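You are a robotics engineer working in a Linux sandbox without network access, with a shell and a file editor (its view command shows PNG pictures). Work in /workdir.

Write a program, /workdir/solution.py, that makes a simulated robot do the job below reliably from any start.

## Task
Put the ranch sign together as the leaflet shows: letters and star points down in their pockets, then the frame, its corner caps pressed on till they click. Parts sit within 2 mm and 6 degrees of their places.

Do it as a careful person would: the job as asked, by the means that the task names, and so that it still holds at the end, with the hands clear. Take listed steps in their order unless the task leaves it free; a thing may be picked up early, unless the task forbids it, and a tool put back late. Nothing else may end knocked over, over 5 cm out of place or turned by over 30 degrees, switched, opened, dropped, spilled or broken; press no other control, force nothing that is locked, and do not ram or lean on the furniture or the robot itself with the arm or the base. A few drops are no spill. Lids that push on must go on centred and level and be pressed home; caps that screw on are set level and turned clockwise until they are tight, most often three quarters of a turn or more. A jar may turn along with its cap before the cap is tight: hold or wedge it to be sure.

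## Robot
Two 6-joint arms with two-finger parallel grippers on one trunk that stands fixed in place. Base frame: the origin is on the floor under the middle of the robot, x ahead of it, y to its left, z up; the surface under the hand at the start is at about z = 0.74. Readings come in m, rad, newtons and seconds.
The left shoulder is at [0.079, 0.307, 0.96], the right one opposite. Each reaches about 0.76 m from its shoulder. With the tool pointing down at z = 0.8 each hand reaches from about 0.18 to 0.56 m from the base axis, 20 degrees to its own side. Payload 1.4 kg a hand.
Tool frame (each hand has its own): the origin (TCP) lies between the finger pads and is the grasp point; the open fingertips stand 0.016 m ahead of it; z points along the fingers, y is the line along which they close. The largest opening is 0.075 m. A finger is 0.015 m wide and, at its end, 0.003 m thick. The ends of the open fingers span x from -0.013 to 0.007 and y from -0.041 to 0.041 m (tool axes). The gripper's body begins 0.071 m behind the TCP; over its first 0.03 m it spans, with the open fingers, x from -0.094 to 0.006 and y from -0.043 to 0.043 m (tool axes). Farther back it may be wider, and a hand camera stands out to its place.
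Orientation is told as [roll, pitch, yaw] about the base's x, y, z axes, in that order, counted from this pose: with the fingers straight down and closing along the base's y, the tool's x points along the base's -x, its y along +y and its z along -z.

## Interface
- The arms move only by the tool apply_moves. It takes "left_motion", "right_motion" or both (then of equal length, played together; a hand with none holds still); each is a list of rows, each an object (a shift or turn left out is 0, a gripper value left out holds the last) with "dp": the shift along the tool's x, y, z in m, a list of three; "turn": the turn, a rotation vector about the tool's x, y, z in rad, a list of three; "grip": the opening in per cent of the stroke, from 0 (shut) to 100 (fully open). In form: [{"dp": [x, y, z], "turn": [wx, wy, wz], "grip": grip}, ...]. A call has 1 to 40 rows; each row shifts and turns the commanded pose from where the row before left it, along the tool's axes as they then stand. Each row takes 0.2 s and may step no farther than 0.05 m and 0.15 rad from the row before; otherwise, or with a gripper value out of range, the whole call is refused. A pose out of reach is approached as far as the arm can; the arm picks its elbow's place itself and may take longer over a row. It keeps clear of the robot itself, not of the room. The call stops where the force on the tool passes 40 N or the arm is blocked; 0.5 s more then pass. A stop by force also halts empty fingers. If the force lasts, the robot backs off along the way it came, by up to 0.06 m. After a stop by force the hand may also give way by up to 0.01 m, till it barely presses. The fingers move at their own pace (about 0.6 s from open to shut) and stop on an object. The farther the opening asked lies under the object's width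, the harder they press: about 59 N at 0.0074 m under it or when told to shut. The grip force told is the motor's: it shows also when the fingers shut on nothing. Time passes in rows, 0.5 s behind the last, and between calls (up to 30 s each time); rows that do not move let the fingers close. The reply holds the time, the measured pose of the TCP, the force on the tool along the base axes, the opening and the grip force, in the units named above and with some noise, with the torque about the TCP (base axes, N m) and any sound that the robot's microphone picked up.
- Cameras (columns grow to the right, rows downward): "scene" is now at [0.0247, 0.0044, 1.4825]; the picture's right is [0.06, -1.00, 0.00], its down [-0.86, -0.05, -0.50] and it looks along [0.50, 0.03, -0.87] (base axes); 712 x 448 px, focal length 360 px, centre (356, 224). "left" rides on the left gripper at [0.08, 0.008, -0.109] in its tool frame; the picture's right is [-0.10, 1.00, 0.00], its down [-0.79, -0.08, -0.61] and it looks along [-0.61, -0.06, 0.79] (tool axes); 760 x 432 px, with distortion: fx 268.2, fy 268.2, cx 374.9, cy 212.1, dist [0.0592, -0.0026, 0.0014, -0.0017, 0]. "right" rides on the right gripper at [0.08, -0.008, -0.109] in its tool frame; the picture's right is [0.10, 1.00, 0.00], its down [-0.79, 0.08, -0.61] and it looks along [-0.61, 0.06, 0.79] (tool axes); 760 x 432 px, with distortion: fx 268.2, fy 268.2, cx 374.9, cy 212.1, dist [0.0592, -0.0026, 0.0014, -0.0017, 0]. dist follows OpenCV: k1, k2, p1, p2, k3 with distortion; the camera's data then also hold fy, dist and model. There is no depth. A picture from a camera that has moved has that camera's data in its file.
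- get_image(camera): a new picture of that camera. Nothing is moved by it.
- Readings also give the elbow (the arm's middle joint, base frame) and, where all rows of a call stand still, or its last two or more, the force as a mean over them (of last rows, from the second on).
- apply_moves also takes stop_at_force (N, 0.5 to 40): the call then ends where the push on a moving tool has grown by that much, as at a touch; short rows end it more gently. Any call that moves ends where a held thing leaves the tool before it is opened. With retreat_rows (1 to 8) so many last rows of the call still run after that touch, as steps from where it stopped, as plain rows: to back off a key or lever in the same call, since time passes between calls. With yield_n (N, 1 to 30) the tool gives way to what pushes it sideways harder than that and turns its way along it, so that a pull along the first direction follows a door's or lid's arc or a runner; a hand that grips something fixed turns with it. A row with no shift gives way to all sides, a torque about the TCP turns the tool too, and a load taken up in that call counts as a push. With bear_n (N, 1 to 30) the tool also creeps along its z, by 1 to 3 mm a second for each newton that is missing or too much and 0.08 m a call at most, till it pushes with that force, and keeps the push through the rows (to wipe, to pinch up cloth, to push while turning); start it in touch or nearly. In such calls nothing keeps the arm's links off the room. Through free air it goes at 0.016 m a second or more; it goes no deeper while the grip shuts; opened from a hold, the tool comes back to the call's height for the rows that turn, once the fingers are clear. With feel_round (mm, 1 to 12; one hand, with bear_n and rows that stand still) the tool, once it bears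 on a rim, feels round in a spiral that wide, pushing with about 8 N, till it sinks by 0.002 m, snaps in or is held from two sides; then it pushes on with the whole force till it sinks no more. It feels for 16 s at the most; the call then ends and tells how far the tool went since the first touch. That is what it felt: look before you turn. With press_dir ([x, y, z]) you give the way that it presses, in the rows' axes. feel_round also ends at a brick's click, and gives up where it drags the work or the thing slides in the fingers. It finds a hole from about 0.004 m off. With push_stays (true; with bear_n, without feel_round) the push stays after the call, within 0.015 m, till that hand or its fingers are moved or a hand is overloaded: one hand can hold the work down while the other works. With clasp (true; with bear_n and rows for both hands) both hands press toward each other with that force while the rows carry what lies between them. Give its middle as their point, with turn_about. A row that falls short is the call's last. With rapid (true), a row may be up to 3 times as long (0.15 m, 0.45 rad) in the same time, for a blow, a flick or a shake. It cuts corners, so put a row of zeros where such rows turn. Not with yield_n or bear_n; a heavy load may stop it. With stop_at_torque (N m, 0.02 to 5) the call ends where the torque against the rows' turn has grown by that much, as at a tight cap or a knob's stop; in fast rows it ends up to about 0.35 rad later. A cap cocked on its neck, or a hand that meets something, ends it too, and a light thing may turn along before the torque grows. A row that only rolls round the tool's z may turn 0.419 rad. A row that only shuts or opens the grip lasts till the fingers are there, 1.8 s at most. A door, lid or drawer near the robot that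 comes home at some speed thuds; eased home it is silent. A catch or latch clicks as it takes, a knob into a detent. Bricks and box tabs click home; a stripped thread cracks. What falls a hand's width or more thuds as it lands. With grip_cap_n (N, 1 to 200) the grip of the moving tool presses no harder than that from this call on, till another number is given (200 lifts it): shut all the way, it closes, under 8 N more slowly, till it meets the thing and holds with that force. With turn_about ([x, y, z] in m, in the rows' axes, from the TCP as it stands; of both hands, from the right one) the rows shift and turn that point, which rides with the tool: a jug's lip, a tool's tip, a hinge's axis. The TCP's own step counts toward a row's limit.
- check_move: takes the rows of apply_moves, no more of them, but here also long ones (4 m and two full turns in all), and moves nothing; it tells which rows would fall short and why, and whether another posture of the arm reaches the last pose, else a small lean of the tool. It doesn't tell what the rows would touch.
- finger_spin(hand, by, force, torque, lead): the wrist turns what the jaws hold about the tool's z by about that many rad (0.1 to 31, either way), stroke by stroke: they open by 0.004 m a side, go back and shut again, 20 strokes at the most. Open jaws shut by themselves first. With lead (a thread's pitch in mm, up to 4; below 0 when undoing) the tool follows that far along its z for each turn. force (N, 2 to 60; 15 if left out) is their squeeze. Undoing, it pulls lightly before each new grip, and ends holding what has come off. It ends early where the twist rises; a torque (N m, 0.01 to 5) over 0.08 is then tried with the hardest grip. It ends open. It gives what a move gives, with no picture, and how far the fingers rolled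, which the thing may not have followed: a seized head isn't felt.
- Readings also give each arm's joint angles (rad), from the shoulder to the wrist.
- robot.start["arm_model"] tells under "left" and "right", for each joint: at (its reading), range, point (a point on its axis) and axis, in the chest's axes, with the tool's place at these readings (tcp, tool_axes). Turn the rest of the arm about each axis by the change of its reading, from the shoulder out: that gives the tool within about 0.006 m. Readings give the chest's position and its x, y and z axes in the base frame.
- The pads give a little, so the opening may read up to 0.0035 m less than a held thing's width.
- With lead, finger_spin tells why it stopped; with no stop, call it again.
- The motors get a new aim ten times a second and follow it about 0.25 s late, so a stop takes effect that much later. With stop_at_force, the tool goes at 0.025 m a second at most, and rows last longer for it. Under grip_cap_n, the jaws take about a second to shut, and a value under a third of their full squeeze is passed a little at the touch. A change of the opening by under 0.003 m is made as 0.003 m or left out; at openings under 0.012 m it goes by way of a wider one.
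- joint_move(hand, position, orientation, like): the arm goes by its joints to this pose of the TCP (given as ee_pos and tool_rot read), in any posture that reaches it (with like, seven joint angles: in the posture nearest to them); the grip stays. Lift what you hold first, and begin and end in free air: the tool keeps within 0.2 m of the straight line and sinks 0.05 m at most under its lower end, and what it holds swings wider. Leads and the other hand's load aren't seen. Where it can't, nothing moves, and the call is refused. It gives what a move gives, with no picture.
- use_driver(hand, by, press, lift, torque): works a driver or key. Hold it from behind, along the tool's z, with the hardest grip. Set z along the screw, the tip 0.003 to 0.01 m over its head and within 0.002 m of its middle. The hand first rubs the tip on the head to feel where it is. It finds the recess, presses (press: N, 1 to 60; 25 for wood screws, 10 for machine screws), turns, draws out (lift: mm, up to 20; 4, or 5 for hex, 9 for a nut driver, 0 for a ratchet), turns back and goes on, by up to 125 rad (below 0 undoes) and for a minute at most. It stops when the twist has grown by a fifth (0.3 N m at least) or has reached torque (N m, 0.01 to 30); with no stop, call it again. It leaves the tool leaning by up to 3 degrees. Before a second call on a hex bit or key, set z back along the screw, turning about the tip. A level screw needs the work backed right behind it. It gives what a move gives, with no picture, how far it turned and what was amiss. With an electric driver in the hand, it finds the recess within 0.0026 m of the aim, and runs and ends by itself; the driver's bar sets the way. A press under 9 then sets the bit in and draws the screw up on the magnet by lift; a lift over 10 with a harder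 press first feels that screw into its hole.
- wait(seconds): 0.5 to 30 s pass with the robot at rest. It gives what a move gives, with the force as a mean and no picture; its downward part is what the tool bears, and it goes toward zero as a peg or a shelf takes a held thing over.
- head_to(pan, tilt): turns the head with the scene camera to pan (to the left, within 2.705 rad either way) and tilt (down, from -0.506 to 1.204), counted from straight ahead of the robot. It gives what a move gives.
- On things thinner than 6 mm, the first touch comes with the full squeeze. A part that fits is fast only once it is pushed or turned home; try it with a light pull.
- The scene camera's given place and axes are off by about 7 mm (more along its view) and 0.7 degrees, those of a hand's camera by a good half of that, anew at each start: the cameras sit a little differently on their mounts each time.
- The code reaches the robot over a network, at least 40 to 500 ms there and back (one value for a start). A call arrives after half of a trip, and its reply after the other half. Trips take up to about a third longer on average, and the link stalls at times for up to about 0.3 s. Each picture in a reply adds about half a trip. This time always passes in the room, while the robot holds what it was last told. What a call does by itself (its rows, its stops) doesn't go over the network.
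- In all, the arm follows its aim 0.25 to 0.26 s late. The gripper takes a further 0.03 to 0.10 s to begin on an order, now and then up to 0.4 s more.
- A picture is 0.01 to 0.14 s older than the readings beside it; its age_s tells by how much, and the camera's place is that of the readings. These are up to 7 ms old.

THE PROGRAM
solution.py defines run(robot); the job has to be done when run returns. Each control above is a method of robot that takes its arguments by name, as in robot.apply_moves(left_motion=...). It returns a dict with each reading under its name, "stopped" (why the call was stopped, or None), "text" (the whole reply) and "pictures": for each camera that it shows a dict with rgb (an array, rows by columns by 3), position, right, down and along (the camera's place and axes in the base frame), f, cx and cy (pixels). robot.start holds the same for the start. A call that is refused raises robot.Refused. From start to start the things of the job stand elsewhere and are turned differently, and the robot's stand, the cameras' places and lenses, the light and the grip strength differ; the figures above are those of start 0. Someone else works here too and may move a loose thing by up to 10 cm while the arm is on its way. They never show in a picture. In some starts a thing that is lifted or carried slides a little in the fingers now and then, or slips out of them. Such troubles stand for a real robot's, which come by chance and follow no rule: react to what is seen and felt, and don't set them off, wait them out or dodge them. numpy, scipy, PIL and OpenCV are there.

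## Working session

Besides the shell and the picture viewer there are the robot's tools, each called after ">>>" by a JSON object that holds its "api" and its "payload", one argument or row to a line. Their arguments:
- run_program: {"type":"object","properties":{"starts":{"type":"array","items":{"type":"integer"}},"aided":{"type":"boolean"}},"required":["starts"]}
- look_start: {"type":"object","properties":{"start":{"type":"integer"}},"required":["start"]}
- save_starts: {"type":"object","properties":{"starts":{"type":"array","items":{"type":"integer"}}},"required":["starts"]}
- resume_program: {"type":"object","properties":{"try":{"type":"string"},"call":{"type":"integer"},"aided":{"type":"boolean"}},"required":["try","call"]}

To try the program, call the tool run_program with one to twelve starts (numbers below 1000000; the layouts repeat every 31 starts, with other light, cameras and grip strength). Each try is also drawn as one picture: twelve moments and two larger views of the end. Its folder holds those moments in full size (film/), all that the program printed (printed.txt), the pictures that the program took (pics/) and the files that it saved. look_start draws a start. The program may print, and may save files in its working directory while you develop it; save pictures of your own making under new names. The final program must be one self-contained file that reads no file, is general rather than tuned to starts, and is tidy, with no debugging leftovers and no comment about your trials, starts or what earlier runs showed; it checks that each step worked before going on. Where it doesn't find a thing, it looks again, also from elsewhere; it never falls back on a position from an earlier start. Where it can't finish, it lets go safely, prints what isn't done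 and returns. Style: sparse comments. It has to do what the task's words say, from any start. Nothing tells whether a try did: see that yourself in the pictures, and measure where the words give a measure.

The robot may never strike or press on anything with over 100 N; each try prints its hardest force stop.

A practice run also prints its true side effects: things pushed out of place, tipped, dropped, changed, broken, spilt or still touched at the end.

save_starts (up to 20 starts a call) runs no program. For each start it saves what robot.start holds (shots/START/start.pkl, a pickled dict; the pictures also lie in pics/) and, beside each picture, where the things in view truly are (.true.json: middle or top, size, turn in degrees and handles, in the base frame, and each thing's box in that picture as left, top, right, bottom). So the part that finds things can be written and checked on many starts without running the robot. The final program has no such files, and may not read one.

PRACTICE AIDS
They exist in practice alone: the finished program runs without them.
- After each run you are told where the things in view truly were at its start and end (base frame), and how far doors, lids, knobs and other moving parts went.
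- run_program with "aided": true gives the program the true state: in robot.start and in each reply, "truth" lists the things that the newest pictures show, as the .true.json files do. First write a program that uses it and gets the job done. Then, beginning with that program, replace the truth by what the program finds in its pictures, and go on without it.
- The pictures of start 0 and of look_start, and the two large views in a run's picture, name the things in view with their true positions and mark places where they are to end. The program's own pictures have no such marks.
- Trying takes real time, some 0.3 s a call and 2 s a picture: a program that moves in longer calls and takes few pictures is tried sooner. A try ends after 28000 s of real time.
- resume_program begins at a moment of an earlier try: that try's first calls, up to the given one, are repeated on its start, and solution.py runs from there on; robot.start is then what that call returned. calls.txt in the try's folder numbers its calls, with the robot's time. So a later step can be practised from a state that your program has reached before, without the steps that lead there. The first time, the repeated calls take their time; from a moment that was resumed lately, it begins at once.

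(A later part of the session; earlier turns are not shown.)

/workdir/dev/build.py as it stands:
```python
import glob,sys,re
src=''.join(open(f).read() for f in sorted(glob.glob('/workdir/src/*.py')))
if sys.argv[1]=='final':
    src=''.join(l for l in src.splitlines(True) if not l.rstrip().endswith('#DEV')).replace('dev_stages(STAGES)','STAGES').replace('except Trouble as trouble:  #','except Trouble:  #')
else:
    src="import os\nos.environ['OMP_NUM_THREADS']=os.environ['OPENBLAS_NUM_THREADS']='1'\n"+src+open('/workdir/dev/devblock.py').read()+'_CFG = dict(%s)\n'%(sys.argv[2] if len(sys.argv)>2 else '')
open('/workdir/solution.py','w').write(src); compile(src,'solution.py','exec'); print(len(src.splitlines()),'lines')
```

```bash
cd /workdir; cat src/d_view.py
```

```text
# ---------------------------------------------------------------- pictures

FINE = 4
HALF = 3
NEAR = 0.012
VIVID = np.float32(2 * np.eye(3) - 1 / 3)


def clip_near(P):
    out = []
    for a, b in zip(P, np.roll(P, -1, 0)):
        if a[2] >= NEAR:
            out.append(a)
        if (a[2] >= NEAR) != (b[2] >= NEAR):
            out.append(a + (b - a) * (NEAR - a[2]) / (b[2] - a[2]))
    return np.array(out)


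class Fit:
    """A fitted pose, with its covariance, the share of its edges that were seen, and their number.

    Its merit, for choosing among fits, also weighs each edge point by how much it alone pins the pose down.
    """

    def __init__(self, T, cov=None, share=0.0, count=0, merit=0.0):
        self.T, self.cov, self.share, self.count, self.merit = T, cov, share, count, merit


class View:
    """A picture in which shapes are fitted by their edges. Poses are in the camera's frame."""

    def __init__(self, pic):
        self.rgb = np.asarray(pic["rgb"], np.float32)
        self.soft = cv2.GaussianBlur(self.rgb, (0, 0), 0.6) @ VIVID
        self.h, self.w = self.rgb.shape[:2]
        self.f, self.c = pic["f"], np.array([pic["cx"], pic["cy"]])
        self.dist = np.array(pic.get("dist", np.zeros(5)), float)
        self.told = tidy(pose(np.array([pic["right"], pic["down"], pic["along"]]).T, pic["position"]))
        self.even = self.read(np.stack(np.meshgrid(np.arange(self.w), np.arange(self.h)), -1), self.rgb)

    def project(self, X):
        return X[..., :2] / np.maximum(X[..., 2:], 1e-4) * self.f + self.c

    def distort(self, uv):
        x, y = np.moveaxis((uv - self.c) / self.f, -1, 0)
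        k1, k2, p1, p2, k3 = self.dist
        r = np.minimum(x * x + y * y, 9)
        g = 1 + r * (k1 + r * (k2 + r * k3))
        return np.stack([x * g + 2 * p1 * x * y + p2 * (r + 2 * x * x),
                         y * g + p1 * (r + 2 * y * y) + 2 * p2 * x * y], -1) * self.f + self.c

    def read(self, uv, image=None):
        raw = self.distort(uv).astype(np.float32)
        return cv2.remap(self.soft if image is None else image, raw, None, cv2.INTER_CUBIC,
                         borderMode=cv2.BORDER_REPLICATE)

    def inside(self, uv, edge=2):
        raw = self.distort(uv)
        return ((raw >= edge) & (raw <= (self.w - 1 - edge, self.h - 1 - edge))).all(-1)

    def paint(self, items):
        """Face numbers, FINE times finer than the picture; later items cover earlier ones."""
        ids = np.zeros((self.h * FINE, self.w * FINE), np.uint16)
        firsts, colours, first = [], [np.array([[140.0, 135, 128]])], 1
        for shape, T in items:
            X, eye = apply(T, shape.V), inv(T)[:3, 3]
            uv = self.project(X)
            fine = np.round(((uv + 0.5) * FINE - 0.5).clip(-1e5, 1e5) * 16).astype(np.int32)
            away = shape.centres - eye
            front = (away * shape.normals).sum(1) < 0
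            for f in np.lexsort((-(away ** 2).sum(1), shape.layers)):
                if not front[f]:
                    continue
                loops = []
                for loop in shape.faces[f][0]:
                    if X[loop, 2].min() >= NEAR:
                        loops.append(fine[loop])
                    elif X[loop, 2].max() > NEAR:
                        cut = self.project(clip_near(X[loop]))
                        loops.append(np.round(((cut + 0.5) * FINE - 0.5) * 16).astype(np.int32))
                if loops:
                    cv2.fillPoly(ids, loops, int(first + f), cv2.LINE_8, 4)
            firsts.append(first)
            colours.append(shape.colours)
            first += len(shape.faces)
        return ids, firsts + [first], np.vstack(colours)

    def tint(self, ids, colours, uv, trust):
        """The faces' colours as this picture shows them round the points uv."""
        small, near = ids[FINE // 2::FINE, FINE // 2::FINE], np.zeros((self.h, self.w), np.uint8)
        near[uv[:, 1].astype(int).clip(0, self.h - 1), uv[:, 0].astype(int).clip(0, self.w - 1)] = 1
        cross = cv2.getStructuringElement(cv2.MORPH_CROSS, (3, 3))
        pure = (cv2.erode(small, cross) == cv2.dilate(small, cross)) & (cv2.dilate(near, np.ones((15, 15))) > 0)
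        k, seen = small[pure], self.even[pure]
        n = np.bincount(k, minlength=len(colours))[:, None]
        total = np.stack([np.bincount(k, seen[:, c], len(colours)) for c in range(3)], 1)
        colours = colours + trust * (total - n * colours) / (n + 12)
        if n[0] > 50:
            colours[0] = np.median(seen[k == 0], 0)
        return colours

    def edge_points(self, shape, T, gap):
        eye = inv(T)[:3, 3]
        front = ((shape.centres - eye) * shape.normals).sum(1) < 0
        a, b, f, g = shape.edges.T
        live = np.flatnonzero(np.where(shape.soft, front[f] != front[g], front[f] | front[g]))
        A, B = shape.V[a[live]], shape.V[b[live]]
        depth = np.maximum(apply(T, (A + B) / 2)[:, 2], 0.1)
        n = np.maximum(np.linalg.norm(B - A, axis=1) * self.f / depth / gap, 1).astype(int)
        e = np.repeat(np.arange(len(live)), n)
        s = (np.arange(n.sum()) - np.repeat(np.cumsum(n) - n, n) + 0.5) / n[e]
        return live[e], A[e] + (B - A)[e] * s[:, None], (B - A)[e]

    def measure(self, items, moving, reach, gap, trust):
        """Slides the painted profile of each edge point across the picture and scores each shift."""
        ids, firsts, colours = self.paint(items)
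        rows = []
        for k in moving:
            shape, T = items[k]
            edge, P, along = self.edge_points(shape, T, gap)
            rows.append(np.c_[apply(T, P), along @ T[:3, :3].T, shape.edges[edge, 2:] + firsts[k]])
        rows = np.vstack(rows)
        rows = rows[(rows[:, 2] > 0.03) & self.inside(self.project(rows[:, :3]), 5)]
        if len(rows) < 6:
            return None
        X = rows[:, :3]
        uv = self.project(X)
        colours = self.tint(ids, colours, uv, trust) @ VIVID
        t = self.project(X + 0.01 * rows[:, 3:6]) - uv
        t /= np.linalg.norm(t, axis=1, keepdims=True) + 1e-12
        n = t[:, ::-1] * (1, -1)

        def grid(across):
            return (uv[:, None, None] + n[:, None, None] * across[:, None, None]
                    + t[:, None, None] * np.array([-1.0, 0, 1])[:, None])

        across = np.arange(-(HALF + 1) * 4, (HALF + 1) * 4 + 1) / 4
        fine = np.round((grid(across) + 0.5) * FINE - 0.5).astype(int)
        faces = ids[fine[..., 1].clip(0, self.h * FINE - 1), fine[..., 0].clip(0, self.w * FINE - 1)]
        middle = faces[:, np.abs(across) <= 0.5, 1]
        keep = ((middle == rows[:, 6:7]) | (middle == rows[:, 7:8])).any(1)
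        model, m = colours[faces].mean(2), len(across) // 2
        model[:, m - 1], model[:, m + 1] = model[:, m - 2], model[:, m + 2]
        model[:, m] = (model[:, m - 2] + model[:, m + 2]) / 2
        model = 4 * gaussian_filter1d(model, 4 * 0.95, axis=1, order=1, mode="nearest")[:, 4:-4:2]
        taper = np.cos(np.linspace(-1.2, 1.2, model.shape[1]))[:, None] ** 2
        power = (model ** 2 * taper).sum((1, 2))
        keep &= power > 40
        if keep.sum() < 6:
            return None
        X, uv, n, t, model, power = (v[keep] for v in (X, uv, n, t, model, power))
        spots = grid(np.arange(-(reach + HALF) * 2 - 1, (reach + HALF) * 2 + 2) / 2)
        seen = self.read(spots.reshape(len(X), -1, 2)).reshape(len(X), -1, 3, 3).mean(2)
        seen = np.lib.stride_tricks.sliding_window_view(seen[:, 2:] - seen[:, :-2], model.shape[1], axis=1)
        dot = np.einsum("jdck,jkc->jd", seen, (model * taper).astype(np.float32))
        own = np.einsum("jdck,jdck,k->jd", seen, seen, taper[:, 0].astype(np.float32))
        score = dot / np.sqrt(power[:, None] * (own + 0.04 * power[:, None] + 25))
        return X, n, score.clip(0, 1) ** 2, dot / np.sqrt(power[:, None])

    def slopes(self, X, n, frame):
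        """How far each edge point moves across its edge as the frame shifts and turns."""
        z = X[:, 2:]
        g = np.c_[n, -(n * X[:, :2]).sum(1, keepdims=True) / z] * self.f / z
        g = g @ frame[:3, :3]
        return np.c_[g, np.cross(apply(inv(frame), X), g)]

    @staticmethod
    def peaks(score, strength, expect, width):
        reach = (score.shape[1] - 1) / 4
        at = np.arange(score.shape[1]) / 2 - reach
        top = np.zeros(score.shape, bool)
        top[:, 1:-1] = (strength[:, 1:-1] >= strength[:, :-2]) & (strength[:, 1:-1] > strength[:, 2:])
        k = (top * score * np.exp(-0.5 * ((at - expect[:, None]) / width) ** 2)).argmax(1).clip(1, len(at) - 2)
        j = np.arange(len(k))
        a, b, c = strength[j, k - 1], strength[j, k], strength[j, k + 1]
        off = at[k] + (0.25 * (a - c) / np.minimum(a - 2 * b + c, -1e-6)).clip(-0.5, 0.5)
        return off, score[j, k] * top[j, k], b

    def fit(self, items, moving, frame, sigma, reaches=(6, 3, 2), gap=4.0):
        """Moves the items numbered in moving, which ride on frame, onto their edges in the picture."""
        items, total, rng, frame = list(items), np.zeros(6), np.random.default_rng(0), tidy(frame)
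        info = np.diag(1 / sigma ** 2) if sigma.ndim == 1 else np.linalg.inv(sigma)
        root, start, result = np.linalg.cholesky(np.linalg.inv(info)), frame, Fit(frame)
        for turn, reach in enumerate(reaches):
            found = self.measure(items, moving, reach, gap * (1 + (reach > 8)), 1 if turn and reach <= 3 else 0.3)
            if found is None:
                return Fit(frame)
            X, n, score, strength = found
            J, step = self.slopes(X, n, frame), np.zeros(6)
            if reach > 4:
                step = self.search(J, score, reach, root * (1 if turn == 0 else 0.4), rng)
            for width in (2.0, 1.2, 0.8, 0.6):
                off, quality, contrast = self.peaks(score, strength, J @ step, 1.5 * width)
                miss = off - J @ step
                w = quality ** 2 / (0.16 + (4 / np.maximum(contrast, 1)) ** 2) / (1 + (miss / width) ** 2) ** 2 / 2
                H = J.T * w @ J + info
                step = np.linalg.solve(H, J.T * w @ off - info @ total)
            move = frame @ to_pose(step) @ inv(frame)
            frame = tidy(move @ frame)
            total = to_vec(inv(start) @ frame)
            for k in moving:
                items[k] = (items[k][0], move @ items[k][1])
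            good = (quality > 0.45) & (np.abs(off - J @ step) < 0.8)
            sway = (J @ np.linalg.inv(J.T @ J + info) * J).sum(1)
            merit = (good.mean() + sway @ good / sway.sum()) / 2 * good.sum() / (good.sum() + 40)
            result = Fit(frame, np.linalg.inv(H), float(good.mean()), int(good.sum()), merit)
        return result

    @staticmethod
    def search(J, score, reach, root, rng):
        rows, best, size = np.arange(len(J))[:, None], np.zeros((6, 1)), 1.0
        back = np.linalg.inv(root)
        weight = np.sqrt((J @ np.linalg.inv(J.T @ J + back.T @ back) * J).sum(1))
        weight /= weight.sum() + 1e-12
        scale = min(1.0, 0.6 * reach / np.median(np.linalg.norm(J @ root, axis=1)))
        for blur, count in ((reach / 5, 1500), (reach / 8, 600), (reach / 14, 400), (0.6, 300)):
            field = gaussian_filter1d(maximum_filter1d(score ** 2, 1 + 2 * int(blur), 1), 2 * max(blur, 0.6), 1)
            field = np.pad(field, ((0, 0), (1, 1)))
            tries = np.c_[best, best[:, rng.integers(best.shape[1], size=count)]
                          + scale * size * root @ rng.standard_normal((6, count))]
            k = np.round(2 * (J @ tries + reach) + 1).astype(int).clip(0, field.shape[1] - 1)
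            value = weight @ field[rows, k] - 0.003 * ((back @ tries) ** 2).sum(0)
            best, size = tries[:, np.argsort(-value)[:8]], size * 0.45
        return best[:, 0]
```

```bash
cd /workdir; cat src/e_arm.py
```

```text
# ---------------------------------------------------------------- arms

DOWN = np.diag([-1.0, 1, -1])
UPPER, FORE, BEND, WRIST = 0.264, np.hypot(0.245, 0.06), np.arctan2(0.06, 0.245), 0.074
GRIP = np.array([0.044, 0, 0.1663])
JOINT_LOW = np.array([-1.9, -1.5, 0.0, -1.53, -1.53, -2.05])
JOINT_HIGH = np.array([1.9, 2.05, 2.75, 1.53, 1.53, 2.05])
STROKE, CEILING = 0.075, 0.795


def tool(p, heading=0.0, lean=0.0, bank=0.0):
    return pose(rz(heading) @ rx(bank) @ ry(-lean) @ DOWN, p)


def forward(q):
    """The tool's pose seen from the shoulder, and gravity's torque on each joint."""
    a, s, e, w, v, r = q
    pitch = np.pi - s - e - w
    elbow = UPPER * np.sin(s)
    wrist = elbow + FORE * np.sin(s + e - BEND)
    hub = np.array([0.02 + wrist + WRIST * np.sin(pitch), 0,
                    UPPER * np.cos(s) + FORE * np.cos(s + e - BEND) - WRIST * np.cos(pitch)])
    link = ry(-pitch)
    R = link @ rx(v) @ DOWN @ rz(r)
    arm = R @ (0.009, 0, 0.056)
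    hand, twist = hub[0] - 0.02 + arm[0], np.array([-arm[1], arm[0], 0])
    load = 9.8 * np.array([0, 0.65 * elbow + 0.55 * (elbow + wrist) + 1.3 * hand,
                           0.55 * (wrist - elbow) + 1.3 * (hand - elbow), 1.3 * (hand - wrist),
                           1.3 * twist @ link[:, 0], 1.3 * twist @ R[:, 2]])
    return pose(rz(a) @ R, rz(a) @ (hub + R @ GRIP)), load


def backward(T):
    """Joint angles for tool poses seen from the shoulder, and how much reach is left (m)."""
    R = T[..., :3, :3]
    x, y, z = np.moveaxis(T[..., :3, 3] - R @ GRIP, -1, 0)
    a = np.arctan2(y, x)
    c, s = np.cos(a)[..., None], np.sin(a)[..., None]
    out, side = c * R[..., 0, :] + s * R[..., 1, :], c * R[..., 1, :] - s * R[..., 0, :]
    pitch = np.arctan2(out[..., 2], -R[..., 2, 2])
    x, z = np.hypot(x, y) - 0.02 - WRIST * np.sin(pitch), z + WRIST * np.cos(pitch)
    fold = np.arccos(np.clip((x * x + z * z - UPPER ** 2 - FORE ** 2) / (2 * UPPER * FORE), -1, 1))
    lift = np.arctan2(x, z) - np.arctan2(FORE * np.sin(fold), UPPER + FORE * np.cos(fold))
    q = [a, lift, fold + BEND, np.pi - pitch - lift - fold - BEND, np.arcsin(side[..., 2].clip(-1, 1)),
         np.arctan2(side[..., 0], side[..., 1])]
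    return np.stack(q, -1), UPPER + FORE - np.hypot(x, z)


class Trouble(Exception):
    """A step that went wrong."""


class Link:
    """The robot and its newest readings."""

    def __init__(self, robot):
        self.robot, self.now, self.clicked = robot, robot.start, False

    def call(self, name, **args):
        try:
            self.now = getattr(self.robot, name)(**args)
        except self.robot.Refused as refusal:
            raise Trouble(refusal) from None
        self.clicked |= any(word in str(self.now.get("heard")) for word in ("snap", "click"))
        return self.now

    def picture(self, camera):
        return View(self.robot.get_image(camera=camera)["pictures"][camera])


class Body:
    """Where an arm truly is, given its joint readings: a Kalman filter fed by the hand's camera.

    The state holds joint offsets, joint flex, the shoulder's place, the lens's place on the hand,
    a remainder that holds only near the present posture, and the place of the part to be taken.
    """

    FLEX = np.array([0, 0.0005, 0.001, 0.008, 0.008, 0.008])
    REST = spread(0.7, 0.7, 0.7, 0.2, 0.2, 0.2)
    NOISE = spread(0.12, 0.12, 0.12, 0.04, 0.04, 0.04)

    def __init__(self, sign):
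        self.shoulder, self.lens = np.array([0.06, 0.3 * sign, 0.96]), lens_place(sign)
        self.z = np.r_[np.zeros(6), self.FLEX, np.zeros(18)]
        self.P = np.diag(np.r_[np.full(6, 0.03), 0.7 * self.FLEX + 1e-6, 0.012, 0.012, 0.001,
                               spread(2.3, 2.3, 4.5, 0.25, 0.25, 0.25), self.REST, np.ones(3)] ** 2)
        self.q, self.spot = np.zeros(6), np.eye(4)

    def hand(self, q, z=None):
        z = self.z if z is None else z
        T = forward(q + z[:6] + z[6:12] * forward(q)[1])[0]
        T[:3, 3] += self.shoulder + z[12:15]
        return T @ to_pose(z[21:27])

    def mount(self, z=None):
        return self.lens @ to_pose((self.z if z is None else z)[15:21])

    def camera(self, z=None):
        return self.hand(self.q, z) @ self.mount(z)

    def mark(self, T, sigma):
        self.spot, self.z[27:], self.P[27:], self.P[:, 27:] = T, 0, 0, 0
        self.P[27:, 27:] = np.diag(sigma[[0, 1, 5]] ** 2)

    def marked(self, z=None):
        x, y, yaw = (self.z if z is None else z)[27:]
        return self.spot @ flat(x, y, 0, yaw)

    def rough(self, T):
        """Readings and spare reach for any number of true tool poses."""
        q, slack = backward(shift(*-(self.shoulder + self.z[12:15])) @ T @ inv(to_pose(self.z[21:27])))
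        q = q - self.z[:6]
        return q, np.minimum(slack, (UPPER + FORE) * (1 - np.cos((q[..., 2] - BEND) / 2)))

    def readings(self, T):
        q = aim = self.rough(T)[0]
        for _ in range(2):
            q = aim - self.z[6:12] * forward(q)[1]
        return q

    def arrive(self, q):
        keep = np.exp(-norm(q - self.q) / 0.8)
        fade = np.r_[np.ones(21), np.full(6, keep), np.ones(3)]
        self.q, self.z, self.P = q, self.z * fade, self.P * np.outer(fade, fade)
        self.P[21:27, 21:27] += np.diag((1 - keep ** 2) * self.REST ** 2 + self.NOISE ** 2)

    def slopes(self, seen):
        """How the pose that seen(state) gives changes with the state."""
        back = inv(seen(self.z))
        return np.array([to_vec(back @ seen(self.z + d)) for d in 1e-5 * np.eye(len(self.z))]).T / 1e-5

    def doubt(self, seen):
        J = self.slopes(seen)
        return J @ self.P @ J.T

    def learn(self, seen, found, noise):
        before = self.z
        for _ in range(3):
            J = self.slopes(seen)
            gain = self.P @ J.T @ np.linalg.inv(J @ self.P @ J.T + noise)
            miss = to_vec(inv(seen(self.z)) @ found)
            self.z = before + gain @ (miss + J @ (self.z - before))
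            if norm(miss) < 0.01:
                break
        self.P = self.P - gain @ J @ self.P
        self.P = (self.P + self.P.T) / 2


class Arm:
    """Moves one arm between true poses. The motors' aim leads each joint by its friction and its load."""

    FRICTION = np.array([4.3, 3, 1.5, 3, 5.5, 5.5]) * 0.001
    DRAG = np.array([0, 1.42, 1.35, 4.7, 0, 0]) * 0.001
    SAG = np.array([0, -0.2, -0.55, -1.2, 0, 0]) * 0.001
    STIFFNESS = np.array([80.0, 80, 80, 10, 10, 10])

    def __init__(self, link, side):
        self.link, self.side, self.sign = link, side, 1 if side == "left" else -1
        self.body, self.held, self.grasp, self.taken = Body(self.sign), None, None, None
        self.take_readings()
        self.rest()

    def rest(self):
        self.aim = self.goal = self.body.q
        self.told, self.play, self.load, self.trim = forward(self.aim)[0], np.zeros(6), np.zeros(6), (0, 0)

    def reading(self, name):
        return self.link.now[self.side + "_" + name]

    def take_readings(self):
        R = Rotation.from_euler("xyz", self.reading("tool_rot")).as_matrix() @ DOWN
        self.body.arrive(backward(pose(R, self.reading("ee_pos") - self.body.shoulder))[0])
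        self.width = self.reading("gripper_width")

    @property
    def at(self):
        return self.body.hand(self.body.q)

    def picture(self):
        view = self.link.picture(self.side)
        self.body.arrive(backward(shift(*-self.body.shoulder) @ view.told @ inv(self.body.lens))[0])
        return view

    def send(self, aims, opening=None, **options):
        """Plays joint aims, a row each."""
        rows = []
        for aim in aims:
            A, B = self.told, forward(aim)[0]
            step = to_vec(inv(A) @ B)
            n = int(max(norm(step[:3]) / 0.049, norm(step[3:]) / 0.148)) + 1
            for k in range(1, n + 1):
                step = to_vec(inv(self.told) @ between(A, B, k / n)).round(4)
                rows.append({"dp": step[:3].tolist(), "turn": step[3:].tolist()})
                self.told = self.told @ to_pose(step)
            self.aim = aim
        if opening is not None:
            rows[0]["grip"] = float(np.clip(100 * opening / STROKE, 0, 100))
        for k in range(0, len(rows), 40):
            stopped = self.link.call("apply_moves", **{self.side + "_motion": rows[k:k + 40]}, **options)["stopped"]
            self.take_readings()
            if stopped:
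                self.rest()
                raise Trouble(stopped)

    def follow(self, path, loads=None, opening=None, trim=(0, 0), **options):
        """Goes through these joint readings, with these torques to spare for what the hand pushes on."""
        aims = []
        for q, load in zip(path, np.zeros((len(path), 6)) if loads is None else loads):
            self.play, self.goal, self.load = np.clip(self.play + (q - self.goal) / 0.001, -1, 1), q, load
            weight = forward(q)[1]
            friction = self.FRICTION + self.DRAG * np.abs(weight - load) + trim[1]
            aims.append(q + trim[0] + self.SAG * weight + self.play * friction + load / self.STIFFNESS)
        self.trim = trim
        self.send(aims + aims[-1:], opening, **options)
        keep_rest(self, len(path))  #DEV

    def line(self, A, B, pace):
        """Readings along a straight line, slowing toward its end."""
        w = to_vec(inv(A) @ B)
        n = int(np.ceil(max(norm(w[:3]) / pace, norm(w[3:]) / 0.13, 1e-6)))
        parts = list(np.arange(1, n + 1) / n)
        if norm(w[:3]) > 0.008:
            parts[-1:] = [1 - 0.35 / n, 1]
        return [self.body.readings(between(A, B, s)) for s in parts]

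    def go(self, T, pace=0.015, **options):
        self.follow(self.line(self.at, T, pace), **options)

    def settle(self, T):
        """Comes down to T once more, allowing for where the joints came to rest; load and friction share the blame."""
        miss, self.goal = 0.7 * (self.goal - self.body.q), self.body.q
        friction = np.clip(miss / 2, -0.006, 0.006)
        path = [self.body.readings(shift(z=z) @ T) for z in (0.006, 0.007, 0.004, 0.0015, 0)]
        self.follow(path, trim=(self.trim[0] + miss - friction, self.trim[1] + friction * self.play))

    def land(self, T, point):
        """Brings this point of the tool to where it is at the pose T, and tells how far off it stays."""
        for k in range(4):
            miss = apply(self.at, point) - apply(T, point)
            note('miss', (miss * 1e3).round(1), end=' ')  #DEV
            if k == 3 or norm(miss) < 0.0024 + 0.0005 * k:
                return norm(miss)
            if miss[2] > 0.005:
                above = shift(z=miss[2] + 0.004) @ T
                self.go(above)
                self.settle(above)
                self.go(T, trim=self.trim)
            else:
                self.settle(T)

    def work(self, steps, **options):
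        """Plays steps of (rows, the tool's pose, a force to push with, the point of the tool that pushes)."""
        path, loads, last, before = [], [], self.body.hand(self.goal), self.load
        for rows, T, force, point in steps:
            q = self.body.readings(T)
            moves = np.array([apply(self.body.hand(q + d), point) for d in 1e-5 * np.eye(6)])
            load = (moves - apply(self.body.hand(q), point)) @ force / 1e-5
            for s in np.arange(1, rows + 1) / rows:
                path.append(self.body.readings(between(last, T, s)))
                loads.append(before + s * (load - before))
            last, before = T, load
        self.follow(path, loads, **options)

    def jump(self, T):
        """Goes by the robot's own joint move, which also sets its commanded pose anew."""
        aim = self.body.readings(T)
        told = forward(aim)[0]
        self.link.call("joint_move", hand=self.side, position=(told[:3, 3] + self.body.shoulder).tolist(),
                       orientation=Rotation.from_matrix(told[:3, :3] @ DOWN).as_euler("xyz").tolist())
        self.take_readings()
        self.rest()
        self.aim, self.goal, self.told = aim, aim, told

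    def grip(self, opening, force=200):
        """Works the jaws, with most of the lead taken off the joints so that they don't creep."""
        if np.abs(self.play).max() > 0.5:
            self.play = 0.35 * self.play
            self.follow([self.goal], trim=self.trim)
        self.send([self.aim], opening, grip_cap_n=force)

    def travel(self, T, blocks, opening=None):
        """Rises, swings over by the joints and round what stands tall, and comes down at T."""
        body, here = self.body, self.at
        points = HAND_POINTS + HAND_OPENS * max(self.width, opening or 0)
        if self.held:
            points = np.vstack([points, apply(self.grasp, self.held.shape.V)])

        def lifted(A):
            return shift(z=max(0.0, CEILING - apply(A, points)[:, 2].min())) @ A

        def swing(stops):
            poses = [stops[0]]
            for A, B in zip(stops, stops[1:]):
                a, b = body.readings(A), body.readings(B)
                n = int(np.ceil(max(norm(A[:3, 3] - B[:3, 3]) / 0.04, np.abs(b - a).max() / 0.12,
                                    norm(to_vec(inv(A) @ B)[3:]) / 0.13, 1)))
                poses += [lifted(body.hand(a + (b - a) * s)) for s in np.arange(1, n + 1) / n]
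            X = np.array([apply(A, points) for A in poses])
            gaps = np.min([block.gap(X).min(1) for block in blocks if block.top > CEILING], 0)
            steps = np.arange(len(poses))
            wanted = np.minimum(np.minimum(gaps[0] + 0.004 * steps, gaps[-1] + 0.004 * steps[::-1]), 0.025)
            return 1000 * max((wanted - gaps).max() - 0.002, 0), poses

        start, end, rng = lifted(here), lifted(T), np.random.default_rng(0)
        tight, poses = swing([start, end])
        a, b = body.readings(start), body.readings(end)
        for k in range(80):
            if not tight and (k == 0 or k > 20):
                break
            via = body.hand(a + (b - a) * np.repeat(rng.random(2), 3))
            via = lifted(shift(*rng.uniform((-0.15, -0.1, 0), (0.08, 0.1, 0.06))) @ via)
            if np.isfinite(strain(self, via)):
                tight, poses = min((tight, poses), swing([start, via, end]), key=lambda way: 3 * way[0] + len(way[1]))
        if k: note('(via', k, round(tight, 1), ')', end=' ')  #DEV
        path = self.line(here, start, 0.025) if start[2, 3] > here[2, 3] + MM else []
        path += [body.readings(A) for A in poses[1:-1] + [between(poses[-2], end, 0.65), end]]
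        if end[2, 3] > T[2, 3] + MM:
            path += self.line(end, T, 0.02)
        self.follow(path, None, opening)
        off = to_vec(inv(T) @ self.at)
        if norm(off[:3]) > 0.008 or norm(off[3:]) > 0.03:
            note('(resync', mmdeg(inv(T) @ self.at), ')')  #DEV
            self.jump(T)
```

```bash
cd /workdir; cat src/f_bench.py
```

```text
# ---------------------------------------------------------------- what lies where


class Part:
    """A part is sure once a hand has seen or set it close by, and doubted while it may have tumbled."""

    def __init__(self, kind, T):
        self.kind, self.T, self.shown, self.place = kind, T, T, None
        self.sure, self.doubted = False, False

    @property
    def shape(self):
        return self.kind.shape if self.place is None else self.kind.sunk


def alike(a, b):
    return a.kind.whole is b.kind.whole and norm((a.T - b.T)[:2, 3]) < 0.015


def twins(kind, T):
    """The poses in which the part looks the same."""
    return np.array([T @ pose(rz(a)) for a in np.arange(0, 2 * np.pi - 1e-6, kind.period or 10 * DEG)])


def outline_at(outline, T):
    return outline @ T[:2, :2].T + T[:2, 3]


class Block:
    """A convex obstacle with upright sides, under a level top and perhaps a slope (normal, offset)."""

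    def __init__(self, corners, top, slope=None, give=0.0):
        P = self.corners = hull(np.array(corners, float))
        n = (np.roll(P, -1, 0) - P)[:, ::-1] * (1, -1)
        self.normals = n / np.linalg.norm(n, axis=1, keepdims=True)
        self.offsets, self.top, self.slope = (self.normals * P).sum(1) - give, top, slope

    def beside(self, X):
        return (X[..., :2] @ self.normals.T - self.offsets).max(-1)

    def gap(self, X):
        gap = np.maximum(self.beside(X), X[..., 2] - self.top)
        return gap if self.slope is None else np.maximum(gap, X @ self.slope[0] - self.slope[1])


def level(T, z=None):
    return flat(T[0, 3], T[1, 3], T[2, 3] if z is None else z, yaw_of(T))


class Bench:
    """The board and the parts, in a frame that the board defines and that is close to the base frame."""

    def __init__(self, board):
        self.board, self.parts, self.others, self.leaflet, self.ruled_out = board, [], [], None, []

    def goal(self, kind, place):
        return self.board @ kind.places[place]

    def placed(self, kind):
        return {p.place: p for p in self.parts if p.kind is kind and p.place is not None}

    def loose(self, kinds=KINDS):
        return [p for p in self.parts if p.kind.whole in kinds and p.place is None]

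    def open_places(self, kind):
        return [k for k in range(len(kind.places)) if k not in self.placed(kind)]

    def lacking(self, kinds):
        return [kind for kind in kinds for _ in self.open_places(kind)]

    def pinned(self, part):
        """For a rail that hangs on a pin, close to an open place: that place and the rail's pose in it."""
        holes = np.outer((-1, 1), (part.kind.outline[:, 0].max() - 0.011, 0, 0))
        for place in self.open_places(part.kind) if part.kind in RAILS else ():
            for T in twins(part.kind, self.goal(part.kind, place)):
                off = np.linalg.norm((apply(part.T, holes) - apply(T, holes))[:, :2], axis=1)
                if off.min() < 0.007 and off.max() < 0.016:
                    return place, T

    def floor(self, xy):
        u, v = np.abs(apply(inv(self.board), (xy[0], xy[1], 0))[:2])
        tops = [p.T[2, 3] + p.kind.height for p in self.parts if p.place is not None and p.kind in RAILS
                and (np.abs(apply(inv(p.T), (xy[0], xy[1], 0))[:2]) < p.kind.outline.max(0)).all()]
        return max(tops + [FACE_Z if u < 0.160 and v < 0.114 else TABLE_Z])

    def blocks(self, without=None):
        B = self.board
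        blocks = [Block(outline_at(box(179, 133) * MM, B), FACE_Z - 0.008),
                  Block(outline_at(box(160, 114) * MM, B), FACE_Z - 0.001),
                  Block(box(0.165, 0.43), 0.895),
                  Block(outline_at(box(0.1, 1) + (0.76, 0), B), 2.0)]
        blocks += [Block(outline_at(circle(4, x, y, 8) * MM, B), FACE_Z + PIN_TOP * MM) for x, y in PINS]
        blocks += [Block(outline_at(p.kind.outline, p.T), p.T[2, 3] + min(p.kind.height, 0.018),
                         give=0.002 * (p.place is not None)) for p in self.parts if p is not without]
        return blocks + self.others + [self.leaflet] * bool(self.leaflet)

    def scenery(self, camera, without=None):
        """Shapes in painting order as (shape, pose in the camera's frame, part); True stands for the board."""
        eye, back = camera[:3, 3], inv(camera)
        rank = {SHORT: 1, LONG: 2, CAP: 4}
        rows = [(-1, 0, BOARD, self.board, True)]
        rows += [(4 * (p.T[2, 3] > FACE_Z + 0.003) if p.place is None else rank.get(p.kind, 0),
                  -norm(p.T[:3, 3] - eye), p.shape, p.T, p) for p in self.parts if p is not without]
        for x, y in PINS:
            foot = 16 if int(y < 0) in self.placed(LONG) else 8 if int(x < 0) in self.placed(SHORT) else 0
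            rows.append((3, 0, PIN[foot], self.board @ shift(x * MM, y * MM), True))
        return [(shape, back @ T, owner) for _, _, shape, T, owner in sorted(rows, key=lambda r: r[:2])]


class Sight:
    """A picture of a hand's camera, with all that is expected in it."""

    def __init__(self, bench, arm):
        self.bench, self.arm, self.body = bench, arm, arm.body
        self.view = arm.picture()
        self.hand = [gripper_shape(outlines, arm.sign, arm.width) for outlines in (FINGERS, PALM)]
        keep_sight(self)  #DEV

    def expected(self, camera):
        arm, hand = self.arm, inv(self.body.mount())
        rows = self.bench.scenery(camera, arm.held) + [(self.hand[0], hand, arm)]
        if arm.held:
            rows.append((arm.held.shape, hand @ arm.grasp, arm.held))
        return [r for r in rows + [(self.hand[1], hand, arm)]
                if r[2] is arm or self.view.inside(self.view.project(apply(r[1], r[0].V)), -150).any()]

    def fit(self, owners, frame, cov, reaches, gap=2.0, camera=None):
        rows = self.expected(self.body.camera() if camera is None else camera)
        moving = [k for k, r in enumerate(rows) if any(r[2] is o for o in owners)]
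        if not moving:
            return Fit(frame)
        return self.view.fit([r[:2] for r in rows], moving, frame, cov, reaches, gap)

    def own_hand(self):
        """Learns where the lens sits from the gripper's outline."""
        body, hand = self.body, inv(self.body.mount())
        fit = self.view.fit([(shape, hand) for shape in self.hand], [0, 1], np.eye(4),
                            spread(2.5, 2.5, 4, 0.3, 0.3, 0.3), (24, 10, 3, 2))
        if fit.share > 0.5:
            seen = body.mount()
            noise = fit.cov + np.diag(spread(0.2, 0.2, 0.4, 0.06, 0.06, 0.06) ** 2)
            body.learn(lambda z: inv(body.mount(z)) @ seen, fit.T, noise)
        return fit.share > 0.5

    def board(self, tries=2):
        """Finds the board and learns from it where the arm is."""
        body, board = self.body, self.bench.board

        def seen(z):
            return inv(body.camera(z)) @ board

        cov = 2 * body.doubt(seen) + np.diag(spread(0.5, 0.5, 0.5, 0.1, 0.1, 0.1) ** 2)
        root, rng, best = np.linalg.cholesky(cov), np.random.default_rng(1), Fit(None)
        owners = [True] + [p for p in self.bench.parts if p.place is not None]
        unsure = np.sqrt(np.trace(cov[:3, :3])) > 0.008
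        for k in range(tries):
            frame = seen(body.z) @ to_pose(0.6 * (k > 0) * root @ rng.standard_normal(6))
            reaches = (40, 20, 8, 3, 2) if unsure else (20, 8, 3, 2) if k else (8, 3, 2)
            fit = self.fit(owners, frame, cov * (1 + 3 * (k > 0)), reaches, 4.0, board @ inv(frame))
            if fit.share > best.share and fit.count > 80:
                best = fit
            if best.share > 0.55:
                break
        before = body.hand(body.q)  #DEV
        found = best.share > 0.42 or best.share > 0.33 and best.count > 450
        if found:
            body.learn(seen, best.T, 2 * best.cov)
        note('b%.2f/%d' % (best.share, best.count), *(('d%.1f' % (1e3 * norm((body.hand(body.q) - before)[:3, 3])),) if best.count else ()), end=' ')  #DEV
        return found

    def lying(self, part):
        """Finds the marked part, and learns where it lies."""
        body = self.body

        def seen(z):
            return inv(body.camera(z)) @ body.marked(z)

        frame, fits = seen(body.z), []
        cov = 2 * body.doubt(seen) + np.diag(spread(0.7, 0.7, 0.7, 0.3, 0.3, 0.5 * bool(part.kind.period) + 0.01) ** 2)
        loose = 2 * np.sqrt(cov[:2, :2].trace() / 2 + cov[5, 5] * part.kind.radius ** 2 / 4)
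        reach = int(np.clip(loose * self.view.f / max(frame[2, 3], 0.1), 8, 36))
        for k in (0, -1, 1, -2, 2) if part.kind in RAILS else (0,):
            slide = shift(k * np.sqrt(cov[0, 0]))
            part.T = body.marked() @ slide
            fits.append(self.fit([part], frame @ slide, cov, (reach, 8, 3, 2)[int(reach < 12):]))
        fit, part.T = max(fits, key=lambda fit: fit.merit), body.marked()
        found = fit.merit > 0.47 if part.kind in RAILS else fit.share > 0.4
        if found:
            ray = inv(frame)[:3, 3]
            noise = 2 * fit.cov + np.diag(spread(0.3, 0.3, 0.3, 2, 2, 0.5) ** 2)
            noise[:3, :3] += np.outer(ray, ray) * 0.025 ** 2
            body.learn(seen, fit.T, noise)
        note('p%.2f/%d' % (fit.share, fit.count), mmdeg(inv(part.T) @ body.marked())[[0, 1, 5]], end=' ')  #DEV
        part.T = body.marked()
        return found

    def recognise(self, part):
        """Tries each way that the part may lie or lean, and takes on the one that shows best."""
        camera, whole, floor = self.body.camera(), part.kind.whole, self.bench.floor(part.T[:2, 3])
        step, turn = (np.pi, 2) if whole in RAILS else (30 * DEG, 12)

        def attempt(kind, T, lift, tilt):
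            part.kind, part.T = kind, T
            sigma = spread(5, 5, lift, tilt, tilt / (1 + 3 * (whole in RAILS)), turn if kind.period else 0.01)
            fit = self.fit([part], inv(camera) @ T, sigma, (20, 8, 3, 2))
            return fit.share * fit.count / (fit.count + 15), kind, camera @ fit.T

        start = level(part.T, floor)
        tries = [attempt(kind, start @ pose(rz(yaw)), 2, 1.5) for kind in [whole] + TUMBLED if kind.whole is whole
                 for yaw in np.arange(0, kind.period or 1e-6, step)]
        tries.sort(key=lambda row: -row[0])
        score, kind, T = tries[0]
        T = level(T, floor)
        note('r', [(round(s, 2), ([whole] + TUMBLED).index(k)) for s, k, _ in tries[:4]], end=' ')  #DEV
        if score < 0.66:
            leaning = max((attempt(k, shift(z=up) @ U, 5, 12) for _, k, U in tries[:4] for up in (0, 0.008)), key=lambda row: row[0])
            note('lean %.2f' % leaning[0], round(tilt_of(leaning[2]) / DEG), end=' ')  #DEV
            if leaning[0] > score + 0.08:
                score, kind, T = leaning
        part.kind, part.T = kind, T
        return score > 0.42

    def in_hand(self):
        """Finds the held part between the pads, where it was taken or where it has slid to."""
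        arm, mount = self.arm, self.body.mount()

        def attempt(slide, turn, sigma, *reaches):
            arm.grasp = pose(ry(turn * DEG), slide * np.cross((0, 1, 0), arm.taken[:3, 2])) @ arm.taken
            return self.fit([arm.held], inv(mount) @ arm.grasp, carried(sigma, arm.grasp), (*reaches, 8, 3, 2))

        def moved(fit):
            return norm(to_vec(mount @ fit.T @ inv(arm.taken)) / spread(4, 4, 4, 8, 8, 8))

        def lead(other):
            likely = arm.held.kind in RAILS and moved(other) < moved(fit) + 0.5
            return other.merit - fit.merit - (0.02 if likely else 0.08)

        fit = attempt(0, 0, spread(1.5, 0.5, 1.5, 0.7, 2, 1))
        note('h%.2f' % fit.share, end='')  #DEV
        if fit.count and fit.share < 0.7:
            others = [attempt(0, turn, spread(5, 1, 5, 2, 8, 3), 24) for turn in (-12, 0, 12)]
            others += [attempt(slide * MM, 0, spread(4, 0.5, 1.5, 0.7, 2, 1), 16) for slide in (-12, -5, 5, 12)]
            other = max(others, key=lead)
            note('|%.2f' % other.share, end='')  #DEV
            if lead(other) > 0 and other.share > 0.3:
                fit = other
                note(' SLID', mmdeg(mount @ fit.T @ inv(arm.taken)), end=' ')  #DEV
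                arm.taken = mount @ fit.T
        note('', mmdeg(mount @ fit.T @ inv(arm.taken)), end=' ')  #DEV
        arm.grasp = mount @ fit.T if fit.share > 0.25 else arm.taken

    def rise(self, part):
        """How far the part's highest corner stands above its place, and the pose in which it shows."""
        kind, camera, home, place = part.kind, self.body.camera(), part.T, part.place

        def height(fit):
            return apply(inv(home) @ camera @ fit.T, np.insert(kind.outline, 2, 0, 1))[:, 2].max()

        tilts = np.minimum(0.003 / np.abs(kind.outline).max(0)[::-1], 0.07)
        fit = self.fit([part], inv(camera) @ home, np.r_[0.0004, 0.0004, 0.003, tilts, 0.0004 / kind.radius], (8, 3, 2))
        bar = fit.merit + 0.1
        for up, pitch in ((8, 0), (17, 0), (8, 3), (8, -3)) if kind in RAILS else ():
            part.T, part.place = home @ pose(ry(pitch * DEG), (0, 0, up * MM)), None
            perched = self.fit([part], inv(camera) @ part.T, spread(5, 3, 3, 2, 1, 1.5), (20, 8, 3, 2))
            if perched.merit > bar and height(perched) > 0.006 and tilt_of(camera @ perched.T) < 0.12:
                fit, bar = perched, perched.merit
        part.T, part.place = home, place
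        note('s%.2f/%d rise %.1f' % (fit.share, fit.count, height(fit) * 1e3), end=' ')  #DEV
        return (height(fit), camera @ fit.T) if fit.share > (0.35 if kind in RAILS else 0.52) else (np.inf, home)
```

```bash
cd /workdir; cat src/g_survey.py
```

```text
# ---------------------------------------------------------------- the table from the head's camera

CELL = 0.002
TABLE = np.array([(-0.64, -0.218), (0.64, -0.218), (0.64, 0.46), (-0.64, 0.46)])


def ramp(x, zero, one):
    return np.clip((x - zero) / (one - zero), 0, 1).astype(np.float32)


def disc(size):
    return cv2.getStructuringElement(cv2.MORPH_ELLIPSE, (size, size))


def blobs(mask, least):
    _, labels, stats, _ = cv2.connectedComponentsWithStats(mask.astype(np.uint8))
    return [np.argwhere(labels == k)[:, ::-1] for k in np.argsort(-stats[:, 4]) if k and stats[k, 4] >= least]


class Chart:
    """A picture laid flat on a level plane; columns run along x and rows along y."""

    def __init__(self, view, camera, low, high, z, cell=CELL):
        self.eye, self.low, self.z, self.cell = camera[:3, 3], np.array(low), z, cell
        self.xy = np.stack(np.meshgrid(*(np.arange(a, b, cell) for a, b in zip(low, high))), -1)
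        uv = view.project(apply(inv(camera), np.insert(self.xy, 2, z, -1)))
        self.rgb, self.seen = view.read(uv.clip(-1e4, 1e4), view.rgb), view.inside(uv)

    def cast(self, X, z):
        """Where the rays through these points meet another height."""
        return self.eye + (X - self.eye) * (self.eye[2] - z) / np.maximum(self.eye[2] - X[..., 2:], 0.02)

    def cells(self, X):
        return (self.cast(X, self.z)[..., :2] - self.low) / self.cell

    def point(self, cell, z):
        return self.cast(np.insert(self.low + np.array(cell) * self.cell, 2, self.z, -1), z)

    def cover(self, X, grow=0):
        mask = np.zeros(self.seen.shape, np.uint8)
        cv2.fillConvexPoly(mask, np.round(hull(self.cells(X))).astype(np.int32), 1)
        return cv2.dilate(mask, disc(1 + 2 * grow)) > 0

    def turned(self, image, yaw):
        """The image turned so that the direction yaw runs along its rows, and the way back."""
        size = int(np.hypot(*image.shape))
        M = np.c_[rz(yaw)[:2, :2], np.array(image.shape[::-1]) / 2 - rz(yaw)[:2, :2] @ (size / 2, size / 2)]
        return cv2.warpAffine(image, M, (size, size), flags=cv2.INTER_LINEAR | cv2.WARP_INVERSE_MAP), M


def best_of(score):
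    _, top, _, at = cv2.minMaxLoc(score)
    return top, np.array(at, float)


def find_board(view):
    chart = Chart(view, view.told, (0.22, -0.4), (0.85, 0.5), FACE_Z, 0.004)
    r, g, b = np.moveaxis(chart.rgb / np.median(chart.rgb[chart.seen], 0), -1, 0)
    brown, found = np.float32((r > 1.25 * b) & (r > 1.1 * g) & chart.seen), []
    for yaw in np.arange(-120, -59, 4) * DEG:
        image, back = chart.turned(brown, yaw)
        top, at = best_of(2 * cv2.blur(image, (89, 67)) - cv2.blur(image, (99, 77)))
        found.append((top, yaw, *chart.point(back @ (*at, 1), FACE_Z)))
    _, yaw, x, y, z = max(found)
    return flat(x, y, z, yaw)


class Survey:
    """Finds the loose parts, and whatever else stands on the table, by their colours and outlines."""

    def __init__(self, view, bench=None, hands=(), camera=None, kinds=KINDS):
        self.view, self.bench, self.kinds = view, bench or Bench(find_board(view)), kinds
        self.camera = self.aim_camera(bench is None) if camera is None else camera
        if self.camera is None:
            return
        bench = self.bench
        table = apply(bench.board, np.insert(TABLE, 2, TABLE_Z - FACE_Z, 1))
        chart = self.chart = Chart(view, self.camera, table.min(0)[:2] - 0.05, table.max(0)[:2] + 0.03, FACE_Z)
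        self.known = (chart.cover(table) | chart.cover(table + (0, 0, 0.018))) & chart.seen
        self.board = chart.cover(apply(bench.board, BOARD.V), 1)
        r, g, b = np.moveaxis(chart.rgb / self.table_grey(), -1, 0)
        brightest = np.maximum(r, np.maximum(g, b))
        self.cream, self.red = ramp(np.minimum(g, b), 1.12, 1.42), ramp(r - 1.9 * g + 0.5 * b, -0.1, 0.2)
        self.wood = ramp(r - b, 0.25, 0.5) * ramp(g, 0.7, 0.9) * ramp(np.abs(b / (g + 0.01) - 0.68), 0.17, 0.1)
        self.dark = ramp(brightest, 0.72, 0.5) * ramp(r - b, 0.2, 0.08)
        self.vivid = brightest - np.minimum(r, np.minimum(g, b)) > 0.35
        self.known &= cv2.morphologyEx(np.uint8(brightest < 0.62) * ~self.board, cv2.MORPH_OPEN, disc(17)) == 0
        if camera is None:
            bench.leaflet = self.find_leaflet() or bench.leaflet
        if bench.leaflet:
            self.known &= ~chart.cover(bench.leaflet.sheet, 2)
        for points in hands:
            self.known &= ~chart.cover(points, 3)
        for part in bench.parts:
            if part.kind.whole in kinds:
                self.known &= ~chart.cover(apply(part.T, part.kind.shape.V), 1)

    def aim_camera(self, first):
        """Where the camera is, by the board's outline. The first picture fixes the board's own place."""
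        bench, told = self.bench, self.view.told
        rows = [row for row in bench.scenery(told) if row[2] is True or row[2].place is not None]
        fit = self.view.fit([row[:2] for row in rows], range(len(rows)), inv(told) @ bench.board,
                            spread(15, 15, 8, 0.7, 0.7, 2), (16, 8, 3, 2), 3)
        if fit.share < 0.4:
            return None
        if first:
            bench.board = level(told @ fit.T, FACE_Z)
        return bench.board @ inv(fit.T)

    def table_grey(self):
        rgb, free = self.chart.rgb, self.known & ~self.board
        grey = np.median(rgb[free], 0)
        n = rgb / grey
        bare = np.float32(free & (np.ptp(n, axis=-1) < 0.15) & (n[..., 1] > 0.6) & (n[..., 1] < 1.25))
        return (cv2.blur(rgb * bare[..., None], (41, 41)) + 0.1 * grey) / (cv2.blur(bare, (41, 41)) + 0.1)[..., None]

    def find_leaflet(self):
        """The upright white sheet, as an obstacle that leans back from its foot."""
        view, chart = self.view, self.chart
        grey = np.median(chart.rgb[self.known & ~self.board], 0)
        white = np.uint8((view.even > np.minimum(1.35 * grey, 235)).all(-1))
        white[int(0.62 * view.h):] = 0
        for pixels in blobs(white, 1500)[:3]:
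            outline = np.float32(hull(pixels))
            quad = cv2.approxPolyDP(outline, 0.03 * cv2.arcLength(outline, True), True)[:, 0]
            if len(quad) != 4:
                continue
            quad = quad[np.argsort(-quad[:, 1])]
            rays = apply(self.camera, np.c_[(quad - view.c) / view.f, np.ones(4)])
            A, B, C, D = chart.cast(rays, TABLE_Z)
            if not 0.2 < norm(A - B) < 0.6 or norm(A + B - 2 * self.bench.board[:3, 3]) > 0.9:
                continue
            top = np.clip(chart.eye[2] - (chart.eye[2] - TABLE_Z) * norm(A - B) / norm(C - D), 0.9, 1.1)
            C, D = chart.cast(rays[2:], top)
            along = (B - A) / norm(B - A)
            normal = np.cross(along, (C + D - A - B) / 2)
            normal *= np.sign(normal @ (chart.eye - A)) / norm(normal)
            back = -0.25 * normal[:2] / norm(normal[:2])
            feet = [A[:2] - 0.005 * along[:2], B[:2] + 0.005 * along[:2]]
            block = Block(feet + [p + back for p in feet], top, (normal, normal @ A + 0.005))
            block.sheet = np.array([A, B, C, D])
            return block

    def stencil(self, kind, T, origin, size):
        """Weights for a part's look at T: for its top or whole outline, and against a rim round it."""
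        X, fine = apply(T, kind.shape.V), np.zeros((4 * size, 4 * size), np.uint8)
        cells = self.chart.cells(X) - origin
        loops = [cells[loop] for loop in kind.shape.faces[-1][0]] if kind in LETTER_KINDS else [hull(cells)]
        cv2.fillPoly(fine, [np.round(4 * loop + 1.5).astype(np.int32) for loop in loops], 255)
        inside = cv2.GaussianBlur(cv2.resize(fine, (size, size), interpolation=cv2.INTER_AREA) / np.float32(255),
                                  (0, 0), 0.6)
        weights = (2 * inside - 1) * cv2.dilate(np.uint8(inside > 0.5), disc(7))
        return np.float32(weights / np.abs(weights).sum())

    def small_parts(self, kinds, colour):
        """Candidates as (score, part) at each patch of this colour."""
        chart, found = self.chart, []
        size = 2 * int(kinds[0].radius / CELL + 9)
        field = np.pad((2 * colour - 1) * self.known, size)
        solid = cv2.morphologyEx(np.uint8(colour * self.known > 0.5), cv2.MORPH_OPEN, disc(3))
        for cells in blobs(cv2.morphologyEx(solid, cv2.MORPH_CLOSE, disc(5)), 25)[:14]:
            middle = cells.mean(0).round()
            low, high = np.minimum(cells.min(0) + 3, middle - 6), np.maximum(cells.max(0) - 3, middle + 6)
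            (x0, y0), (x1, y1) = (low + size // 2).astype(int), (high + 3 * size // 2).astype(int)
            floor = self.bench.floor(chart.point(middle, FACE_Z + 0.01))
            spot = chart.point(middle, floor + 0.012)
            for kind in kinds:
                yaws = np.arange(0, kind.period or 1e-6, 7.5 * DEG)
                scores = np.array([cv2.matchTemplate(field[y0:y1, x0:x1], self.stencil(
                    kind, flat(*spot[:2], floor, yaw), middle - size // 2, size), cv2.TM_CCORR) for yaw in yaws])
                for _ in range(1 + int(len(cells) * CELL ** 2 > 2.2 * kind.radius ** 2) * 2):
                    k, j, i = np.unravel_index(scores.argmax(), scores.shape)
                    at = chart.point(low + (i, j), floor + 0.012)
                    found.append((scores[k, j, i], Part(kind, flat(*at[:2], floor, yaws[k]))))
                    scores[:, max(j - 6, 0):j + 7, max(i - 6, 0):i + 7] = -1
        return found

    def rails(self):
        chart, found = self.chart, []
        face = chart.cover(apply(self.bench.board, np.insert(box(0.16, 0.114), 2, 0, 1)), 0)
        field = np.float32((2 * self.wood - 1) * (self.known & (face | ~self.board)))
        field = cv2.resize(field, None, fx=0.5, fy=0.5, interpolation=cv2.INTER_AREA)
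        for yaw in np.arange(0, 180, 1.5) * DEG:
            image, back = chart.turned(field, yaw)
            for kind in (LONG, SHORT):
                n = 2 * int(kind.outline[:, 0].max() / CELL / 2) + 1
                inside, longer, wider = (cv2.boxFilter(image, -1, size, normalize=False)
                                         for size in ((n, 5), (n + 12, 5), (n, 9)))
                score = (0.5 * inside / (5 * n) - 0.3 * (longer - inside) / 60 - 0.2 * (wider - inside) / (4 * n))
                score[inside < 0.3 * 5 * n] = 0
                for _ in range(3):
                    top, at = best_of(score)
                    if top < 0.4:
                        break
                    cv2.rectangle(score, tuple((at - (n, 3)).astype(int)), tuple((at + (n, 3)).astype(int)), 0, -1)
                    cell = 2 * (back @ (*at, 1)) + 0.5
                    floor = self.bench.floor(chart.point(cell, FACE_Z + 0.016))
                    found.append((top, Part(kind, flat(*chart.point(cell, floor + 0.016)[:2], floor, yaw))))
        return found

    def loose_parts(self):
        """The best candidates that don't overlap, no more of a kind than are still to be placed."""
        found = (self.small_parts(LETTER_KINDS, self.cream) + self.small_parts([STAR], self.red)
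                 + self.small_parts([CAP], self.dark) + self.rails())
        parts, taken = [], np.zeros(self.known.shape, bool)
        for score, part in sorted(found, key=lambda row: -row[0]):
            kind = part.kind
            if (score < 0.45 or kind not in self.kinds or any(alike(p, part) for p in self.bench.ruled_out)
                    or sum(p.kind.whole is kind for p in parts + self.bench.parts) >= len(kind.places)):
                continue
            cover = self.chart.cover(apply(part.T, np.insert(kind.outline, 2, kind.height, 1)))
            if (cover & taken).sum() < 0.25 * cover.sum():
                part.score = score  #DEV
                parts.append(part)
                taken |= cover
        return parts

    def obstacles(self, parts):
        chart, rest = self.chart, (self.vivid | (self.cream > 0.5)) & self.known & ~self.board
        for part in parts:
            rest &= ~chart.cover(apply(part.T, part.kind.shape.V), 4)
        things = [chart.point(cells, TABLE_Z + 0.012)[:, :2] for cells in blobs(cv2.erode(np.uint8(rest), disc(3)), 60)]
        return [Block(grown(hull(P), 0.003), TABLE_Z + 0.045) for P in things]
```

```bash
cd /workdir/dev; python build.py final; cd ..; awk 'length>125{print FILENAME": "FNR": "length}' solution.py; grep -n "note(\|DEV\|keep_\|truth\|dev_" solution.py; python -m pyflakes solution.py 2>&1 | head
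```

```text
2153 lines
solution.py: 1072: 133
solution.py: 1666: 128
solution.py: 2149: 133
python3.13: No module named pyflakes
```

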